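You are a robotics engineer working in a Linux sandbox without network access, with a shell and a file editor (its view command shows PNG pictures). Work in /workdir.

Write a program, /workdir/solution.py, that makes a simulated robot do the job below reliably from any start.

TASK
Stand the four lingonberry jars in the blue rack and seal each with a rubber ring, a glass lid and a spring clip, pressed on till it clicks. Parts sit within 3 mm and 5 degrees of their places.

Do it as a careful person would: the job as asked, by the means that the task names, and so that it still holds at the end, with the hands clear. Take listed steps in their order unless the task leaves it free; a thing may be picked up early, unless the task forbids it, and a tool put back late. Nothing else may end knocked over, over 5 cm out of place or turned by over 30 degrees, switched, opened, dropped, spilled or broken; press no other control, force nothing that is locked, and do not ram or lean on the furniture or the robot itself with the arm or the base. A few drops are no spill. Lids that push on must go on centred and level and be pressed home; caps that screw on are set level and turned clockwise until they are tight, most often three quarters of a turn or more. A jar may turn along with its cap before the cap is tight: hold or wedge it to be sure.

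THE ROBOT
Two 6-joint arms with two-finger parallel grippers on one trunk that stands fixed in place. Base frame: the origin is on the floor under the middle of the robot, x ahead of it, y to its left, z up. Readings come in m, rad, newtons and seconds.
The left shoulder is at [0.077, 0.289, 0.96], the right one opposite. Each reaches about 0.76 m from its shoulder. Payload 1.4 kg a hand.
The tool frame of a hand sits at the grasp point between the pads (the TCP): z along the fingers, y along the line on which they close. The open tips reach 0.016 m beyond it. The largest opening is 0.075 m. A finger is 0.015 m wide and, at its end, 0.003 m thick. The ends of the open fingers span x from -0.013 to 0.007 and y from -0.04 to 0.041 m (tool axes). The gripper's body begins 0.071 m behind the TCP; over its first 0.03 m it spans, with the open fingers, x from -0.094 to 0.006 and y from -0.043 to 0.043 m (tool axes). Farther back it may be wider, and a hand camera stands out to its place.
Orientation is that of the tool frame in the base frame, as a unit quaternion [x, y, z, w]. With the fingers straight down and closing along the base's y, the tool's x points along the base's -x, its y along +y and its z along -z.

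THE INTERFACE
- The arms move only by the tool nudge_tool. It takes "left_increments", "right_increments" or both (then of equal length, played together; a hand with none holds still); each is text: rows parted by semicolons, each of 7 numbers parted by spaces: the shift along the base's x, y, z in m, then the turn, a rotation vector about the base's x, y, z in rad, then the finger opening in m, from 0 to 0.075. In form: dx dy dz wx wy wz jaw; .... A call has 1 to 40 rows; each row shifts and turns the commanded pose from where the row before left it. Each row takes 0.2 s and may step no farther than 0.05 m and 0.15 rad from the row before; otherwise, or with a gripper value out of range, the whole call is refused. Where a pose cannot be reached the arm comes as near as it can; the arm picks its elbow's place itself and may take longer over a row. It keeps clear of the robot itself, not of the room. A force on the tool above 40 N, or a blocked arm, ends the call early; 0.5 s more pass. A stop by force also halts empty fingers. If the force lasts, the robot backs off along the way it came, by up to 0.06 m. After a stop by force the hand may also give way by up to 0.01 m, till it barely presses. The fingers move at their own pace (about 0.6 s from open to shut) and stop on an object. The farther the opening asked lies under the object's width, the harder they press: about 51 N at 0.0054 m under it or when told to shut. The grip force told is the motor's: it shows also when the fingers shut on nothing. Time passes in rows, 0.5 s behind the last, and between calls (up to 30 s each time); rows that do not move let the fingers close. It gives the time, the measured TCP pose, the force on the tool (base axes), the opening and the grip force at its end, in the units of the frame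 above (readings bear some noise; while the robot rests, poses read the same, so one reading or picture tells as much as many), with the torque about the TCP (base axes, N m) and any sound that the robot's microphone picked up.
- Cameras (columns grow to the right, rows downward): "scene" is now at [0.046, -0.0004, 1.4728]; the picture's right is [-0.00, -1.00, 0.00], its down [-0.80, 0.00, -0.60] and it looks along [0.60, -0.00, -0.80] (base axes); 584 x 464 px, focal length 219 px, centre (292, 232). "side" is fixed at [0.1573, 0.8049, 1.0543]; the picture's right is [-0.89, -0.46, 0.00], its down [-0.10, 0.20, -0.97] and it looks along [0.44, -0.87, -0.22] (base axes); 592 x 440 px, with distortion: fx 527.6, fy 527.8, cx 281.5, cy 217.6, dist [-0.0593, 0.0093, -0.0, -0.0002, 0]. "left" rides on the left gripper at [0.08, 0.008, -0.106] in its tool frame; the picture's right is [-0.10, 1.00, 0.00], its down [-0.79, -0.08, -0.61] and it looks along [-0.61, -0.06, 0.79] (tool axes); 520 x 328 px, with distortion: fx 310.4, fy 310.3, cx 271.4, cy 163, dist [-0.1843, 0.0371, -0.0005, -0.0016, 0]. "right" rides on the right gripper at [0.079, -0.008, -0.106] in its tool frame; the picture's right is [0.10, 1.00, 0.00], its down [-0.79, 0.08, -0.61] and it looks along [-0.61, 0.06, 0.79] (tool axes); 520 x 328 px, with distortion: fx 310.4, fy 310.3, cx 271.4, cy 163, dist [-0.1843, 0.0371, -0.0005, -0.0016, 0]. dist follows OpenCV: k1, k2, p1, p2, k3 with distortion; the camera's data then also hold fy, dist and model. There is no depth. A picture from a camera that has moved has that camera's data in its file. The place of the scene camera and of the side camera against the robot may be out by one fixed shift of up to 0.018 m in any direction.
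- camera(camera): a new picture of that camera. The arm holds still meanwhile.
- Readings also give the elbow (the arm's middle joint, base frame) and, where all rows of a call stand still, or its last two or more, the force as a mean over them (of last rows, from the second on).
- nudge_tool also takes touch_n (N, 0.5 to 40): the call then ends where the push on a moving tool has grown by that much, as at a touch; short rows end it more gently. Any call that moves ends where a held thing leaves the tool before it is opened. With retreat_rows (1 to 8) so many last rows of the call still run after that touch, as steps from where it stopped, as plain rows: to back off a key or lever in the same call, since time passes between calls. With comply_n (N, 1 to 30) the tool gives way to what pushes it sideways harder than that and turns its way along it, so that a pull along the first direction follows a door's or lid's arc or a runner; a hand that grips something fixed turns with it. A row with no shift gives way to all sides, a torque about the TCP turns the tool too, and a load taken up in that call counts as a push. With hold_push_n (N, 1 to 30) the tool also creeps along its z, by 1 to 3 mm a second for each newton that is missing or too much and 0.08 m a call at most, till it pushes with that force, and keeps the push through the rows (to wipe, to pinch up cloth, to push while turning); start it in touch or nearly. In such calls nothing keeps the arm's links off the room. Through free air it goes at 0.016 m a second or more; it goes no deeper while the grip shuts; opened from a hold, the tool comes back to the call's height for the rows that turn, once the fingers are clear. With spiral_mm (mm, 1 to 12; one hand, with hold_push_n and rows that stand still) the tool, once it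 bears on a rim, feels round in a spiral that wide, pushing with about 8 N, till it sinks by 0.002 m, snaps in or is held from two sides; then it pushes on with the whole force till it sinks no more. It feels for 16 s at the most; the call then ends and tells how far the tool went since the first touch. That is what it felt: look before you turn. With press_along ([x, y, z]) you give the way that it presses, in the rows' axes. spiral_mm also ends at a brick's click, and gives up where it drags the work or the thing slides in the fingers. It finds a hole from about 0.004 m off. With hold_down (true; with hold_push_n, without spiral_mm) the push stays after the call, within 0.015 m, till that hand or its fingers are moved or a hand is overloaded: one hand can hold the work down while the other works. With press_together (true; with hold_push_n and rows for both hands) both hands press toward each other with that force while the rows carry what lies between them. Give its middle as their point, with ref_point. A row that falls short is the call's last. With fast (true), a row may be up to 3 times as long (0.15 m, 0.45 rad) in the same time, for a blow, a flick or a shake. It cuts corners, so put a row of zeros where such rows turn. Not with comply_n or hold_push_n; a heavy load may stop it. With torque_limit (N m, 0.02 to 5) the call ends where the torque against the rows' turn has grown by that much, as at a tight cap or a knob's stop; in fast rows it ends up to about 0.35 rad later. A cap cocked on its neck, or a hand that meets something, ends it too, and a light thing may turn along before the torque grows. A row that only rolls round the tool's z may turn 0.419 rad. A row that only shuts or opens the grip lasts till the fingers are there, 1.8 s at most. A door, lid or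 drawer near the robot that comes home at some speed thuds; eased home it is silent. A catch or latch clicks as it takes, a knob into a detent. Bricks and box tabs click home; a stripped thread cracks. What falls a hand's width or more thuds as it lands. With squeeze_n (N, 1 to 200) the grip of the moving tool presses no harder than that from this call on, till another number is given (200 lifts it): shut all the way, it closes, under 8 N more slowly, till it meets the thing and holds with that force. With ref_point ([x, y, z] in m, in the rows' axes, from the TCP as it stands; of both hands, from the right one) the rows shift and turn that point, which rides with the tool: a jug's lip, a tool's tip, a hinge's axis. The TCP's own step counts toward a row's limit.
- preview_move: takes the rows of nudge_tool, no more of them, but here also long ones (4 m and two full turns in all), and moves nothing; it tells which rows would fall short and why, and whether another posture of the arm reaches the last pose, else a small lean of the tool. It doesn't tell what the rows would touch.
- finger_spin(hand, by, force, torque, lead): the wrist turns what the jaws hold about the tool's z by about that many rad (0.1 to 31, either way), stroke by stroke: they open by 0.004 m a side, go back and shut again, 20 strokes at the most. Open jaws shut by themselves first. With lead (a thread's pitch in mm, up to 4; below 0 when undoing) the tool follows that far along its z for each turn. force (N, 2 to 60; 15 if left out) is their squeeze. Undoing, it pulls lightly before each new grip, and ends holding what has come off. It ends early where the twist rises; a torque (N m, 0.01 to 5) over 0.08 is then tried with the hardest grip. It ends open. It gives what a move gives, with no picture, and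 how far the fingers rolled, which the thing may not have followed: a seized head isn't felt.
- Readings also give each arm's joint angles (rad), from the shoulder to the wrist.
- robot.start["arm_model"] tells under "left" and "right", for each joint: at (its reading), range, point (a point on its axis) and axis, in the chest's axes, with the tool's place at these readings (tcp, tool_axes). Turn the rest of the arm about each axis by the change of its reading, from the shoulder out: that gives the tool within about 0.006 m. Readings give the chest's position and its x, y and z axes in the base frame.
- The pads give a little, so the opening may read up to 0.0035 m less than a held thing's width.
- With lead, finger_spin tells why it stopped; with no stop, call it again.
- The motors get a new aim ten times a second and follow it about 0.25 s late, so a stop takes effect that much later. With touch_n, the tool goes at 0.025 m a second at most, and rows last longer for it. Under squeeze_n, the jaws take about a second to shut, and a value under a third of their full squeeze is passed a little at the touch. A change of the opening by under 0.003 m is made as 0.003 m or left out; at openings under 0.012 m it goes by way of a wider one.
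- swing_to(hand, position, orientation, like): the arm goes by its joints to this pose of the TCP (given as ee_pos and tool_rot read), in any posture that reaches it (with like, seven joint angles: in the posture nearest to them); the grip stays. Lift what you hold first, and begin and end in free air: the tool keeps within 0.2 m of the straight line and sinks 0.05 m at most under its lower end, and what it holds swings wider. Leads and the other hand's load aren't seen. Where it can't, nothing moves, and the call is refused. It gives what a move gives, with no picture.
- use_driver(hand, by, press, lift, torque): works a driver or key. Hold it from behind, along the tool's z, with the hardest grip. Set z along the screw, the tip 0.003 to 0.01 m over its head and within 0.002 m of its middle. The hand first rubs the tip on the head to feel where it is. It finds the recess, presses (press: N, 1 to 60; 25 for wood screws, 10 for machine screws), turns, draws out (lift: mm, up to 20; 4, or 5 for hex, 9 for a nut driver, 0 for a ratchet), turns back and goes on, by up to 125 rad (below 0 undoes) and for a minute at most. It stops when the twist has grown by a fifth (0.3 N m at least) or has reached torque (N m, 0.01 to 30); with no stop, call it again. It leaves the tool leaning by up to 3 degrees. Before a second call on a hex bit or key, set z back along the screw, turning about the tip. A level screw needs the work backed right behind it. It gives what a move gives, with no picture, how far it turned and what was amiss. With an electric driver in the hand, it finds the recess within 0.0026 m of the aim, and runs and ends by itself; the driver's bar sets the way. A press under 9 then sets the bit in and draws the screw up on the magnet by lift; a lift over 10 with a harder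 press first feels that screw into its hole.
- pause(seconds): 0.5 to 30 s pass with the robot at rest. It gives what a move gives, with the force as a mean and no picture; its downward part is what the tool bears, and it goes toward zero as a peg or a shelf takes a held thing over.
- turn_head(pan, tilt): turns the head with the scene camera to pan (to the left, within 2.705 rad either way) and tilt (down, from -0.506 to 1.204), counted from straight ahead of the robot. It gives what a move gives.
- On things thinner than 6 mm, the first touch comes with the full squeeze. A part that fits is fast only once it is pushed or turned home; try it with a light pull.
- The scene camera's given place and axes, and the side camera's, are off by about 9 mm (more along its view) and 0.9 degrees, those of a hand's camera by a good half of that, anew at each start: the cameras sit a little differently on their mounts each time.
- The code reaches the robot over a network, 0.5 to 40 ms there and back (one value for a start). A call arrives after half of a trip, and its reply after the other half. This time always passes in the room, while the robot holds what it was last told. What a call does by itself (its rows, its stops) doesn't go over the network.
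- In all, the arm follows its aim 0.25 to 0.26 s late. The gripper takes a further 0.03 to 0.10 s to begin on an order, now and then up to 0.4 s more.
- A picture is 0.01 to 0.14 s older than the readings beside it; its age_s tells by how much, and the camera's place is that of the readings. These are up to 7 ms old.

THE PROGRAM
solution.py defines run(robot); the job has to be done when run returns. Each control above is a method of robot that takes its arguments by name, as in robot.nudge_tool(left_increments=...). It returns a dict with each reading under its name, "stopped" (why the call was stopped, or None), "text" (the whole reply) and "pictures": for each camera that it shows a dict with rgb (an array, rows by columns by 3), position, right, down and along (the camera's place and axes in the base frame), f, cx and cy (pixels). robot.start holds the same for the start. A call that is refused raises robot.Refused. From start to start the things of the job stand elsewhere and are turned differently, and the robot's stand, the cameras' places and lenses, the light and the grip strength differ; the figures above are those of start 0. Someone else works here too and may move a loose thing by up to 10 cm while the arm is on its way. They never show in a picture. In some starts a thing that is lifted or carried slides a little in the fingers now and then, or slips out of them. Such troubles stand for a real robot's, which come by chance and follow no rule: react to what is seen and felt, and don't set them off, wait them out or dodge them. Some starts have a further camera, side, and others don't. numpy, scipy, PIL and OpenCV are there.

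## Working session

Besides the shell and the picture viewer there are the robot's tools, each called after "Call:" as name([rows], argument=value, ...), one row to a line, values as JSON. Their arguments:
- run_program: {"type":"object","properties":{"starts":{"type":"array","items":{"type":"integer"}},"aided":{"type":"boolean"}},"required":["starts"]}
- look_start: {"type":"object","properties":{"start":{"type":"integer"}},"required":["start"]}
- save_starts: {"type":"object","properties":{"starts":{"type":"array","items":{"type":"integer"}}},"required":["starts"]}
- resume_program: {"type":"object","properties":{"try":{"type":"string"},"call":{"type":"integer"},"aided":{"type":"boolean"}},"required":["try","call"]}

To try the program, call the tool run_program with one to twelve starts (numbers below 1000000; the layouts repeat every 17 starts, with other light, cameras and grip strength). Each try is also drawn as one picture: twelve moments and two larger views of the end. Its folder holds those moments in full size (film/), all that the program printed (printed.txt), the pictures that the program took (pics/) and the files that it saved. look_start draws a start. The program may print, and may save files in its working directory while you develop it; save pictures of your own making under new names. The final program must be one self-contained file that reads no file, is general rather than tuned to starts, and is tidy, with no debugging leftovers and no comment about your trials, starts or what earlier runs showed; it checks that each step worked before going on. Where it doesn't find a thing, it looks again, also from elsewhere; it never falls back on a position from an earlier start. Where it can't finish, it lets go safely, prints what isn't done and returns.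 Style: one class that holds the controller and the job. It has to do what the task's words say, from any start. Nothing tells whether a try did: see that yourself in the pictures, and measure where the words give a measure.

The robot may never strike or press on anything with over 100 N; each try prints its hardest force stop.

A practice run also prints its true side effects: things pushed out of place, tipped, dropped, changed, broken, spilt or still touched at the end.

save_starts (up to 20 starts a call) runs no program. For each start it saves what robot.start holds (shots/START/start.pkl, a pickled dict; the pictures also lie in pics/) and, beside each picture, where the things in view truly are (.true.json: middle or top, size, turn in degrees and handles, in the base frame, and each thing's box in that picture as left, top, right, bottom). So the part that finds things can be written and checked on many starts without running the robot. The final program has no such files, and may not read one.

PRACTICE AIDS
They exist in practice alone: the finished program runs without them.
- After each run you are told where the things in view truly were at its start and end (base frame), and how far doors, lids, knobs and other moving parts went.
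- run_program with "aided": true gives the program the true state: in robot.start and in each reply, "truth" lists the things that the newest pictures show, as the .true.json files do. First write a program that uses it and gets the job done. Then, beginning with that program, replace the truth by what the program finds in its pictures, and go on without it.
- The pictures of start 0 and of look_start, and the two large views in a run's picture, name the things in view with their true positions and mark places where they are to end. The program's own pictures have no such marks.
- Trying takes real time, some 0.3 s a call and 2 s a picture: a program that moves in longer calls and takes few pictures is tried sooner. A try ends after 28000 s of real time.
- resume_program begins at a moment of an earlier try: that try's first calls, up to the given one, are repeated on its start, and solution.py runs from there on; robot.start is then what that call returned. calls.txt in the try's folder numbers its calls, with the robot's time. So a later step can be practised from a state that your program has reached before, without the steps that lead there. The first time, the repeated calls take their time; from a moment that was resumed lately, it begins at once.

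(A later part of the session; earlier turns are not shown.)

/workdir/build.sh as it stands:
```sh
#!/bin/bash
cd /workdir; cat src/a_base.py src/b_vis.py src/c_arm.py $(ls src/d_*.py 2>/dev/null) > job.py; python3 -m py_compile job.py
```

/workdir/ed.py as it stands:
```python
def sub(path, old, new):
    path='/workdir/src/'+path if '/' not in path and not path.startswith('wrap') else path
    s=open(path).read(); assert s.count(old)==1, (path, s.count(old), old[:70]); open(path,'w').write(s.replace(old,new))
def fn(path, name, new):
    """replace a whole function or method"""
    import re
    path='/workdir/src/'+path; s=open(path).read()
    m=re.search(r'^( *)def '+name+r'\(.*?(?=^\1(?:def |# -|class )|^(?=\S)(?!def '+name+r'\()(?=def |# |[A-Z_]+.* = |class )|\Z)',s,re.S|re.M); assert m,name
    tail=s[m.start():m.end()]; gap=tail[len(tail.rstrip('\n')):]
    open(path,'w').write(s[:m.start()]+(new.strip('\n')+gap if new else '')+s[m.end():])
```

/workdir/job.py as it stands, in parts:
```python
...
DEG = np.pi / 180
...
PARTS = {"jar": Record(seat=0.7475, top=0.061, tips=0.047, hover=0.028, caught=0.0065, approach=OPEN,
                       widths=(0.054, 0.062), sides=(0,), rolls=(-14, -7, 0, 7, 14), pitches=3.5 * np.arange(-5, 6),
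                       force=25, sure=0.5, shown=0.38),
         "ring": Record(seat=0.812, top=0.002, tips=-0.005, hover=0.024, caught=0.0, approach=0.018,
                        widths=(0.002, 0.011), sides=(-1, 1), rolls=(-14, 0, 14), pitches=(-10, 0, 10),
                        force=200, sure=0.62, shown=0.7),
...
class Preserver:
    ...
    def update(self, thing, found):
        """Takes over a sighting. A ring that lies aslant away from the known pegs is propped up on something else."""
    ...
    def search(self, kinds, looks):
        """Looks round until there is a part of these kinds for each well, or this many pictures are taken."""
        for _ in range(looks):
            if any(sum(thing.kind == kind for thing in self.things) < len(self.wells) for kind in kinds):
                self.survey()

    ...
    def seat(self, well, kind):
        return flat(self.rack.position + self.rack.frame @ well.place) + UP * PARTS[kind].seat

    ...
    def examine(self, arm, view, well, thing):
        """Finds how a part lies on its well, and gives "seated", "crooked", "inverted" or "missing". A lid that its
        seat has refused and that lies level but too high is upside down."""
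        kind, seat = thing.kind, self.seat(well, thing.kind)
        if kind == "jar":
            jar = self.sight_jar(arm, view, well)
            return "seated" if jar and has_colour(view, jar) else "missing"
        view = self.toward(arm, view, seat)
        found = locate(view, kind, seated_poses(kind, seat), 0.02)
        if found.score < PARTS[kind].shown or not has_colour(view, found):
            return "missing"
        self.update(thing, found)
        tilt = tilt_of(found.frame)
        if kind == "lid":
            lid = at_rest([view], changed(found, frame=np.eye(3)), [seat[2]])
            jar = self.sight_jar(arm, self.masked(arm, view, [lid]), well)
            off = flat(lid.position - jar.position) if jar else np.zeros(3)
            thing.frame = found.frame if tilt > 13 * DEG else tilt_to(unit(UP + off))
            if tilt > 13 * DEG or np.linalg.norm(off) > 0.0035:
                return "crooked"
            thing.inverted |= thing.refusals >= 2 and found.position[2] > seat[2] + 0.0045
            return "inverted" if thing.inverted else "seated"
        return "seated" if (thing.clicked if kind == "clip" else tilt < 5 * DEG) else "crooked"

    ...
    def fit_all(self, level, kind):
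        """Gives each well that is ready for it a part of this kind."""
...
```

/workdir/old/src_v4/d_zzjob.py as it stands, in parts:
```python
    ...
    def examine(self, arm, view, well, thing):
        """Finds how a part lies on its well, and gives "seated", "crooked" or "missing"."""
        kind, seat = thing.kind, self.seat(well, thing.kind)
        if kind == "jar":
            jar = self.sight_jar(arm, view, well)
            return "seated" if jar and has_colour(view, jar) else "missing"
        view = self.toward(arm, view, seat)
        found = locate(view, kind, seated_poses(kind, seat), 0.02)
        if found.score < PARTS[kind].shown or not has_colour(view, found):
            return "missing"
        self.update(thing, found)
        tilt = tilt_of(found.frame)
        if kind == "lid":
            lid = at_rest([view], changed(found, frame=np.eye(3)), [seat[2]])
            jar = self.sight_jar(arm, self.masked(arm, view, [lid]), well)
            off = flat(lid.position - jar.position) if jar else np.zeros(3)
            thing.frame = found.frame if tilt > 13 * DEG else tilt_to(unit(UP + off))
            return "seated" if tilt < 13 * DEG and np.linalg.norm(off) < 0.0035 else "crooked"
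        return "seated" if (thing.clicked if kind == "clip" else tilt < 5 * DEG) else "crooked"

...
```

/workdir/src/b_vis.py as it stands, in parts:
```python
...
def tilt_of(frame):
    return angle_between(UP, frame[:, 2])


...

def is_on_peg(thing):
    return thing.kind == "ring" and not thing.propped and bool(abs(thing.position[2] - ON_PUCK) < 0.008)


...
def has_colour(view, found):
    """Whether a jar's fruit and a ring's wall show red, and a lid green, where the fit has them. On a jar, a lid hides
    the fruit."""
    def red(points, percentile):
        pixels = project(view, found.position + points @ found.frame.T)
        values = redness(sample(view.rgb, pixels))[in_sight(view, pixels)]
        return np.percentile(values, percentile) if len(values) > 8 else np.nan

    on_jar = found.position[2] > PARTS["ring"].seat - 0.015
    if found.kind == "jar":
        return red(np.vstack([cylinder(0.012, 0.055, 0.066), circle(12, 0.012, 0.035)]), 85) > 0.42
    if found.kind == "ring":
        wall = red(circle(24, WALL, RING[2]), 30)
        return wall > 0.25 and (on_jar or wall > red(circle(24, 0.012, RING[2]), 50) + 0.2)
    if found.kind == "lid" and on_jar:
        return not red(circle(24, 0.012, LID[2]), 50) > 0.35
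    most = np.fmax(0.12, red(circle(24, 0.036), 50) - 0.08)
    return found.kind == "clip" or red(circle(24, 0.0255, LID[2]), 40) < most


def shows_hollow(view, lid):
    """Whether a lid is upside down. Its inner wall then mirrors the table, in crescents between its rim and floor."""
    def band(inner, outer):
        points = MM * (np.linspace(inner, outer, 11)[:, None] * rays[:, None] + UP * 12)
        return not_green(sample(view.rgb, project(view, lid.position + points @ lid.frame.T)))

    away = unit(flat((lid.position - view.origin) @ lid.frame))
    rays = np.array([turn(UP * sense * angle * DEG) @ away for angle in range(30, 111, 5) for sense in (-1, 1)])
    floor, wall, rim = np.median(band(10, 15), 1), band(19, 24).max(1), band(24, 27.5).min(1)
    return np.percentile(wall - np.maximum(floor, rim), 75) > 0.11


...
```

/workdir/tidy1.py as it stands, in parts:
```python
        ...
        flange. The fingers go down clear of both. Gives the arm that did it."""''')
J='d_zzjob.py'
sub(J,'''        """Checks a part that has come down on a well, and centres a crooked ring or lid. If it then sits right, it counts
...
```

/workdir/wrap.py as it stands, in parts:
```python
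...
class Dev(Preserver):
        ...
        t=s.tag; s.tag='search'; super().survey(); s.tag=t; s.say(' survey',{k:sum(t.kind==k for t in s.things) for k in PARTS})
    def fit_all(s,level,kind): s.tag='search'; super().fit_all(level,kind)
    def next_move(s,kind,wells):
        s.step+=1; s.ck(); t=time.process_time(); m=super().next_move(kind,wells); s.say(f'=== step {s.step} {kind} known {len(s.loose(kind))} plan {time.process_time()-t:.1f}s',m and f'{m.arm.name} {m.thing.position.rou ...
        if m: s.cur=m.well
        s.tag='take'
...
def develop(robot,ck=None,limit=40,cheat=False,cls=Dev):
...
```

```bash
cd /workdir && python3 - <<'E'
from ed import *
sub('b_vis.py','''def is_on_peg(thing):''','''def is_on_jar(thing):
    return thing.position[2] > PARTS["ring"].seat - 0.015


def is_on_peg(thing):''')
sub('b_vis.py','''    on_jar = found.position[2] > PARTS["ring"].seat - 0.015
''','')
sub('b_vis.py','(on_jar or wall >','(is_on_jar(found) or wall >')
sub('b_vis.py','"lid" and on_jar:','"lid" and is_on_jar(found):')
sub('b_vis.py','75) > 0.11','75) > (0.3 if is_on_jar(lid) else 0.11)')
sub('b_vis.py',"Its inner wall then mirrors the table, in crescents between its rim and floor.","Its inner wall then mirrors what lies below, between its rim and its floor.")
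sub('d_zzjob.py',''' A lid that its
        seat has refused and that lies level but too high is upside down."""''','"""')
sub('d_zzjob.py','''            if tilt > 13 * DEG or np.linalg.norm(off) > 0.0035:
                return "crooked"
            thing.inverted |= thing.refusals >= 2 and found.position[2] > seat[2] + 0.0045
            return "inverted" if thing.inverted else "seated"
''','''            return "seated" if tilt < 13 * DEG and np.linalg.norm(off) < 0.0035 else "crooked"
''')
sub('d_zzjob.py','''        tilt = tilt_of(found.frame)
        if kind == "lid":
''','''        tilt = tilt_of(found.frame)
        if kind == "lid" and shows_hollow(view, found):
            thing.inverted = True
            return "inverted"
        if kind == "lid":
''')
E
./build.sh; awk 'length>120' job.py; sed -n 1,24p src/d_zzjob.py; cat flip.py; cat rf.sh
```

```text
    # ------------------------------------------------------------ the job

    def examine(self, arm, view, well, thing):
        """Finds how a part lies on its well, and gives "seated", "crooked", "inverted" or "missing"."""
        kind, seat = thing.kind, self.seat(well, thing.kind)
        if kind == "jar":
            jar = self.sight_jar(arm, view, well)
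            return "seated" if jar and has_colour(view, jar) else "missing"
        view = self.toward(arm, view, seat)
        found = locate(view, kind, seated_poses(kind, seat), 0.02)
        if found.score < PARTS[kind].shown or not has_colour(view, found):
            return "missing"
        self.update(thing, found)
        tilt = tilt_of(found.frame)
        if kind == "lid" and shows_hollow(view, found):
            thing.inverted = True
            return "inverted"
        if kind == "lid":
            lid = at_rest([view], changed(found, frame=np.eye(3)), [seat[2]])
            jar = self.sight_jar(arm, self.masked(arm, view, [lid]), well)
            off = flat(lid.position - jar.position) if jar else np.zeros(3)
            thing.frame = found.frame if tilt > 13 * DEG else tilt_to(unit(UP + off))
            return "seated" if tilt < 13 * DEG and np.linalg.norm(off) < 0.0035 else "crooked"
"""test subclass: turns the first lids over instead of putting them"""
from wrap import *
class Flip(Dev):
    force=0
    def lid(s,p): return [(t['centre'],t['tilt']) for t in s.robot.now if 'lid' in t['name'] and apart(t['centre'],p)<.04]
    def turn_over(s,move):
        arm,t=move.arm,move.thing; s.tag='flip'; why='forced' if t.inverted==2 else 'seen' if t.inverted else 'felt'
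        s.say(' TURN',why,arm.name,'pitch',round(np.arctan2(-arm.load.frame[0,2],-arm.load.frame[2,2])/DEG),'before',s.lid(s.pose(arm)[0]))
        super().turn_over(move); s.force-=why=='forced'; t.flipped=True
    def sight_again(s,arm,view,thing,r):
        ok=super().sight_again(arm,view,thing,r)
        if ok and thing.kind=='lid':
            T=s.lid(thing.position); s.say('  hollow',thing.inverted,T and T[0][1])
            if s.force>0 and not thing.inverted and not hasattr(thing,'flipped') and T and T[0][1]<90: thing.inverted=2
        return ok
#!/bin/bash
# rf.sh force run call limit [run call limit ...] : resume with the Flip subclass
F=$1; shift
D="{"; while [ $# -gt 0 ]; do D="$D'${1##*start}':('/workdir/runs/$1/ck/$2.pkl',$3),"; shift 3; done; D="$D}"
cat > solution.py <<X
import os; os.environ['OMP_NUM_THREADS']=os.environ['OPENBLAS_NUM_THREADS']='1'
import sys; sys.path.insert(0,'/workdir')
from flip import *
Flip.force=$F
def run(robot): develop(robot,*$D[os.getcwd().split('start')[-1]],cls=Flip)
X
```

```bash
cd /workdir && cat > solution.py <<'E'
import os; os.environ['OMP_NUM_THREADS']=os.environ['OPENBLAS_NUM_THREADS']='1'
import sys; sys.path.insert(0,'/workdir')
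from wrap import *
import job
real=job.shows_hollow
class T(Dev):
    first=True
    def take(s,m):
        job.shows_hollow=(lambda *a:False) if T.first else real
        super().take(m); job.shows_hollow=real
    def lower(s,*a):
        r=super().lower(*a); f=T.first; T.first=False; return r or f
def run(robot): develop(robot,'/workdir/runs/096_start4111/ck/627.pkl',15,cls=T)
E
```

```text
(no output)
```

Call:
resume_program(try="096_start4111", call=627, aided=true)

```text
start 4111: the program ran to its end; ended at 1058 s after 64 calls; force stops 0; side effects: none; picture: runs/099_start4111/film.png
truly, at the start (base frame, m): preserving rack middle [0.479, -0.063, 0.759], turned 179.0 degrees; lingonberry jar middle [0.558, 0.339, 0.786], turned -87.0 degrees; rubber ring middle [0.569, 0.139, 0.767], turned -87.0 degrees; glass lid middle [0.616, 0.251, 0.754], turned -20.0 degrees; lingonberry jar middle [0.576, -0.407, 0.786], turned -91.0 degrees; rubber ring middle [0.566, -0.264, 0.767], turned -88.0 degrees; glass lid middle [0.489, -0.373, 0.756], turned 95.0 degrees; lingonberry jar middle [0.378, 0.445, 0.768], turned 0.0 degrees; rubber ring middle [0.399, 0.13, 0.767], turned -87.0 degrees; glass lid middle [0.473, 0.335, 0.756], turned -87.0 degrees; lingonberry jar middle [0.369, -0.394, 0.786], turned -158.0 degrees; rubber ring middle [0.396, -0.269, 0.767], turned -88.0 degrees; glass lid middle [0.486, -0.467, 0.756], turned -88.0 degrees; spring clip middle [0.47, 0.237, 0.772], turned -162.0 degrees; spring clip middle [0.487, -0.264, 0.772], turned -63.0 degrees; spring clip middle [0.359, 0.256, 0.77], turned -142.0 degrees
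truly, at the end (base frame, m): preserving rack middle [0.479, -0.063, 0.759], turned 179.0 degrees; lingonberry jar middle [0.531, -0.014, 0.784], turned -125.0 degrees; rubber ring middle [0.431, -0.012, 0.813], turned -132.0 degrees; glass lid middle [0.636, 0.135, 0.753], turned 47.0 degrees; lingonberry jar middle [0.529, -0.113, 0.784], turned -41.0 degrees; rubber ring middle [0.53, -0.114, 0.813], turned -81.0 degrees; glass lid middle [0.429, -0.111, 0.821], turned 146.0 degrees; lingonberry jar middle [0.431, -0.013, 0.784], turned -104.0 degrees; rubber ring middle [0.53, -0.014, 0.813], turned -138.0 degrees; glass lid middle [0.433, -0.016, 0.827], turned -165.0 degrees; lingonberry jar middle [0.429, -0.112, 0.784], turned -111.0 degrees; rubber ring middle [0.429, -0.112, 0.813], turned -33.0 degrees; glass lid middle [0.53, -0.113, 0.821], turned -31.0 degrees; spring clip middle [0.472, 0.236, 0.772], turned -160.0 degrees; spring clip middle [0.489, -0.264, 0.772], turned -64.0 degrees; spring clip middle [0.36, 0.255, 0.77], turned -143.0 degrees
```

```bash
cd /workdir; cut -c1-160 runs/099_start4111/out.txt | grep -v " jar (" | head -60
```

```text
[627 967s] === step 13 lid known 2 plan 0.8s left [0.543 0.218 0.746] tilt 1.5 cost 0.2 lean 15 yaw -25 side 0
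[631 974s]  seen [0.5454 0.2178 0.75  ] tilt 0.2 score 0.86 ([0.539, 0.217, 0.756], 180)
[635 979s]  again (0.0 -2.0 0.0)
[636 982s]  in err (-0.4 0.2 1.2)
[640 986s]  load (4.0 -0.1 18.1) d (-0.4 -0.1 0.7) pitch 14.7 roll -0.7 score 0.79/0.79 w 0.0550
[644 992s]  load (5.0 -0.3 18.3) d (1.0 -0.2 0.2) pitch 11.6 roll 1.1 score 0.86/0.47 w 0.0550
[648 997s]  load (4.7 0.2 18.1) d (-0.4 0.5 -0.2) pitch 10.8 roll 0.1 score 0.81/0.72 w 0.0550
[650 1002s]  lower False load off seat (2.4 -2.0 7.1)
[656 1008s]  EXAMINE lid inverted tilt 0.6 0.81 (1.2 -4.6 8.6) truth (0.827, 180, '(2.0 -3.0)')
[656 1008s] === step 14 lid known 2 plan 0.6s left [0.63  0.256 0.736] tilt 16.2 cost 7.6 lean 40 yaw -4 side 0
[660 1015s]  seen [0.6315 0.2514 0.74  ] tilt 15.7 score 0.81 ([0.619, 0.254, 0.754], 16)
[662 1018s]  again (5.6 -3.7 0.0)
[664 1023s]  in err (0.7 0.7 2.1)
[668 1028s]  load (9.7 0.6 17.7) d (0.1 0.6 0.5) pitch 39.0 roll -0.1 score 0.45/0.37 w 0.0542
[669 1030s]   ! left ['stopped in row 7 (left hand): the held thing left the tool; the commanded pose is now the measured one']
[669 1030s] TROUBLE the lid is not in the hand
[676 1037s]  NOT SEEN [0.578  0.1084 0.75  ] tilt 0.0 score 0.81 ([0.636, 0.135, 0.753], 13)
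[680 1040s]  survey {'jar': 4, 'ring': 4, 'lid': 4, 'clip': 4}
[680 1040s] === step 15 lid known 2 plan 0.6s left [0.643 0.14  0.742] tilt 12.3 cost 4.2 lean 45 yaw -0 side 0
[684 1049s]  seen [0.6486 0.1309 0.7409] tilt 11.3 score 0.66 ([0.636, 0.135, 0.753], 13)
[689 1056s]  again None
[689 1056s] TROUBLE the lid is not where it was
[691 1058s] === step 16 lid known 2 plan 0.6s left [0.649 0.131 0.741] tilt 11.3 cost 5.2 lean 45 yaw -16 side 0
[691 1058s] LIMIT
[691 1058s] stacks [3, 2, 3, 2]
[691 1058s] real 93
```

```bash
cd /workdir && cat > t112.py <<'E'
import glob,re,collections
R=[]
for f in sorted(glob.glob('runs/0[5-9]*/out.txt')):
    if f[5:8] in('082','083','084','085','086','087','088','089'): continue
    cur=None
    for l in open(f):
        m=re.search(r'=== step \d+ (\w+) known \d+ plan \S+ (\w+) \[(.*?)\] tilt (\S+) cost (\S+) lean (\S+)',l)
        if m: cur=dict(run=f[5:-8],kind=m[1],tilt=float(m[4]),lean=int(m[6]),held=False,drop=False,w=None,miss=False); R.append(cur)
        elif '=== step' in l: cur=None
        elif cur:
            m=re.search(r' load \((\S+) (\S+) (\S+)\).*pitch (\S+) .* w (\S+)',l)
            if m and not cur['held']: cur.update(held=True,w=float(m[5]),z=float(m[3]),pitch=float(m[4]))
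            if 'not in the hand' in l: cur['drop']=True
            if 'EXAMINE' in l and 'missing' in l: cur['miss']=True
for k in('jar','ring','lid','clip'):
    for lo,hi in((-99,20),(21,30),(31,99)):
      for t in(0,1):
        A=[r for r in R if r['kind']==k and lo<=r['lean']<=hi and (r['held'] or r['drop']) and (r['tilt']>7)==t]
        if A: print(k,lo,hi,'tilted' if t else 'level',len(A),'drops',sum(r['drop'] for r in A),'missing',sum(r['miss'] and not r['drop'] for r in A))
print([(r['run'],r['lean'],r['w'],r.get('z')) for r in R if r['kind']=='lid' and r['drop']])
E
python3 t112.py
```

```text
jar -99 20 level 250 drops 7 missing 3
jar -99 20 tilted 61 drops 2 missing 3
jar 21 30 level 23 drops 1 missing 0
jar 21 30 tilted 7 drops 1 missing 0
jar 31 99 level 26 drops 2 missing 0
jar 31 99 tilted 18 drops 1 missing 3
ring -99 20 level 286 drops 3 missing 1
ring -99 20 tilted 3 drops 1 missing 0
ring 21 30 level 17 drops 0 missing 1
ring 21 30 tilted 2 drops 0 missing 1
lid -99 20 level 186 drops 7 missing 2
lid -99 20 tilted 33 drops 0 missing 0
lid 21 30 level 24 drops 0 missing 0
lid 21 30 tilted 27 drops 0 missing 0
lid 31 99 level 19 drops 0 missing 0
lid 31 99 tilted 27 drops 1 missing 2
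clip -99 20 level 243 drops 0 missing 3
clip -99 20 tilted 41 drops 0 missing 1
clip 21 30 level 31 drops 0 missing 2
clip 21 30 tilted 6 drops 0 missing 0
clip 31 99 level 1 drops 0 missing 0
clip 31 99 tilted 4 drops 0 missing 0
[('053_start34', 20, None, None), ('060_start54', 10, None, None), ('096_start4100', 20, None, None), ('096_start4103', 10, None, None), ('096_start4111', 15, 0.0554, 19.3), ('096_start4111', 15, 0.0554, 17.6), ('097_start4111', 15, 0.0554, 17.8), ('099_start4111', 40, 0.0542, 17.7)]
```

```bash
cd /workdir && sed -i "s/627.pkl',15/627.pkl',19/" solution.py && python3 - <<'E'
s=open('/workdir/solution.py').read()
s=s.replace("def run(robot)","    def fit_all(s,level,kind):\n        if kind=='clip': raise KeyboardInterrupt\n        super().fit_all(level,kind)\ndef run(robot)")
open('/workdir/solution.py','w').write(s)
E
```

```text
(no output)
```

Call:
resume_program(try="096_start4111", call=627, aided=true)

```text
start 4111: the program ran to its end; ended at 1192 s after 134 calls; force stops 0; side effects: none; picture: runs/100_start4111/film.png
truly, at the start (base frame, m): preserving rack middle [0.479, -0.063, 0.759], turned 179.0 degrees; lingonberry jar middle [0.558, 0.339, 0.786], turned -87.0 degrees; rubber ring middle [0.569, 0.139, 0.767], turned -87.0 degrees; glass lid middle [0.616, 0.251, 0.754], turned -20.0 degrees; lingonberry jar middle [0.576, -0.407, 0.786], turned -91.0 degrees; rubber ring middle [0.566, -0.264, 0.767], turned -88.0 degrees; glass lid middle [0.489, -0.373, 0.756], turned 95.0 degrees; lingonberry jar middle [0.378, 0.445, 0.768], turned 0.0 degrees; rubber ring middle [0.399, 0.13, 0.767], turned -87.0 degrees; glass lid middle [0.473, 0.335, 0.756], turned -87.0 degrees; lingonberry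 jar middle [0.369, -0.394, 0.786], turned -158.0 degrees; rubber ring middle [0.396, -0.269, 0.767], turned -88.0 degrees; glass lid middle [0.486, -0.467, 0.756], turned -88.0 degrees; spring clip middle [0.47, 0.237, 0.772], turned -162.0 degrees; spring clip middle [0.487, -0.264, 0.772], turned -63.0 degrees; spring clip middle [0.359, 0.256, 0.77], turned -142.0 degrees
truly, at the end (base frame, m): preserving rack middle [0.479, -0.063, 0.759], turned 179.0 degrees; lingonberry jar middle [0.529, -0.014, 0.784], turned -124.0 degrees; rubber ring middle [0.431, -0.013, 0.813], turned -132.0 degrees; glass lid middle [0.529, -0.014, 0.821], turned -48.0 degrees; lingonberry jar middle [0.529, -0.113, 0.784], turned -41.0 degrees; rubber ring middle [0.53, -0.114, 0.813], turned -81.0 degrees; glass lid middle [0.429, -0.111, 0.821], turned 146.0 degrees; lingonberry jar middle [0.431, -0.013, 0.784], turned -103.0 degrees; rubber ring middle [0.529, -0.014, 0.813], turned -137.0 degrees; glass lid middle [0.431, -0.013, 0.821], turned 73.0 degrees; lingonberry jar middle [0.429, -0.112, 0.784], turned -111.0 degrees; rubber ring middle [0.429, -0.112, 0.813], turned -33.0 degrees; glass lid middle [0.53, -0.113, 0.821], turned -31.0 degrees; spring clip middle [0.472, 0.236, 0.772], turned -160.0 degrees; spring clip middle [0.489, -0.264, 0.772], turned -64.0 degrees; spring clip middle [0.36, 0.255, 0.77], turned -143.0 degrees
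```

```bash
cd /workdir; cut -c1-160 runs/100_start4111/out.txt | grep -v " jar (\| load (" | tail -n +5 | head -70
```

```text
[656 1016s]  lower False load off seat (1.4 -2.5 7.2)
[662 1023s]  EXAMINE lid inverted tilt 0.9 0.84 (1.7 -2.9 9.6) truth (0.827, 180, '(3.0 -2.0)')
[662 1023s] === step 14 lid known 2 plan 0.5s left [0.63  0.256 0.736] tilt 16.2 cost 7.6 lean 40 yaw -4 side 0
[666 1030s]  seen [0.6335 0.2504 0.7382] tilt 15.2 score 0.80 ([0.619, 0.254, 0.754], 16)
[668 1034s]  again (4.0 1.1 0.0)
[670 1038s]  in err (0.9 -0.1 5.7)
[686 1063s]  lower True load off seat (1.8 -1.5 0.7)
[692 1069s]  EXAMINE lid seated tilt 0.0 0.74 (0.2 -2.0 -0.8) truth (0.821, 0, '(0.0 0.0)')
[692 1069s] === step 15 lid known 1 plan 0.3s right [ 0.438 -0.013  0.824] tilt 0.9 cost 0.1 lean 10 yaw 37 side 0
[698 1081s]  seen [ 0.4395 -0.0162  0.824 ] tilt 0.8 score 0.86 ([0.434, -0.015, 0.827], 180)
[701 1087s]  again (0.4 -0.1 0.0)
[702 1090s]  in err (-0.7 -0.2 -0.4)
[706 1094s]  free place (np.float64(0.0), array([0.3895, 0.4439, 0.75  ]), np.float64(0.4117846207380058)) 8 0.0s
[717 1118s]  in err (0.2 0.3 1.9)
[732 1148s]  SET DOWN lid [0.391 0.445 0.74 ] tilt 0.5 lean 25 calls 11
[732 1148s] === step 16 lid known 1 plan 0.2s left [0.391 0.445 0.74 ] tilt 0.5 cost 0.1 lean 15 yaw 24 side 0
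[736 1153s]  seen [0.391  0.444  0.7393] tilt 0.2 score 0.84 ([0.386, 0.444, 0.746], 0)
[738 1156s]  again (1.4 -0.1 0.0)
[739 1159s]  in err (2.2 0.0 1.8)
[755 1186s]  lower True load off seat (-1.2 -1.6 1.1)
[761 1192s]  EXAMINE lid seated tilt 0.0 0.76 (0.3 -1.6 0.3) truth (0.821, 0, '(0.0 0.0)')
[761 1192s] LIMIT
[761 1192s] stacks [3, 3, 3, 3]
[761 1192s] real 265
```

```bash
cd /workdir && ./build.sh && cp job.py old/cand_v6.py && cp -r src old/src_v6 && cp job.py solution.py && python3 -m pyflakes solution.py 2>/dev/null; awk 'length>120' solution.py; md5sum solution.py
```

```text
539e3c358cd374c001d734899dcfb6a7  solution.py
```

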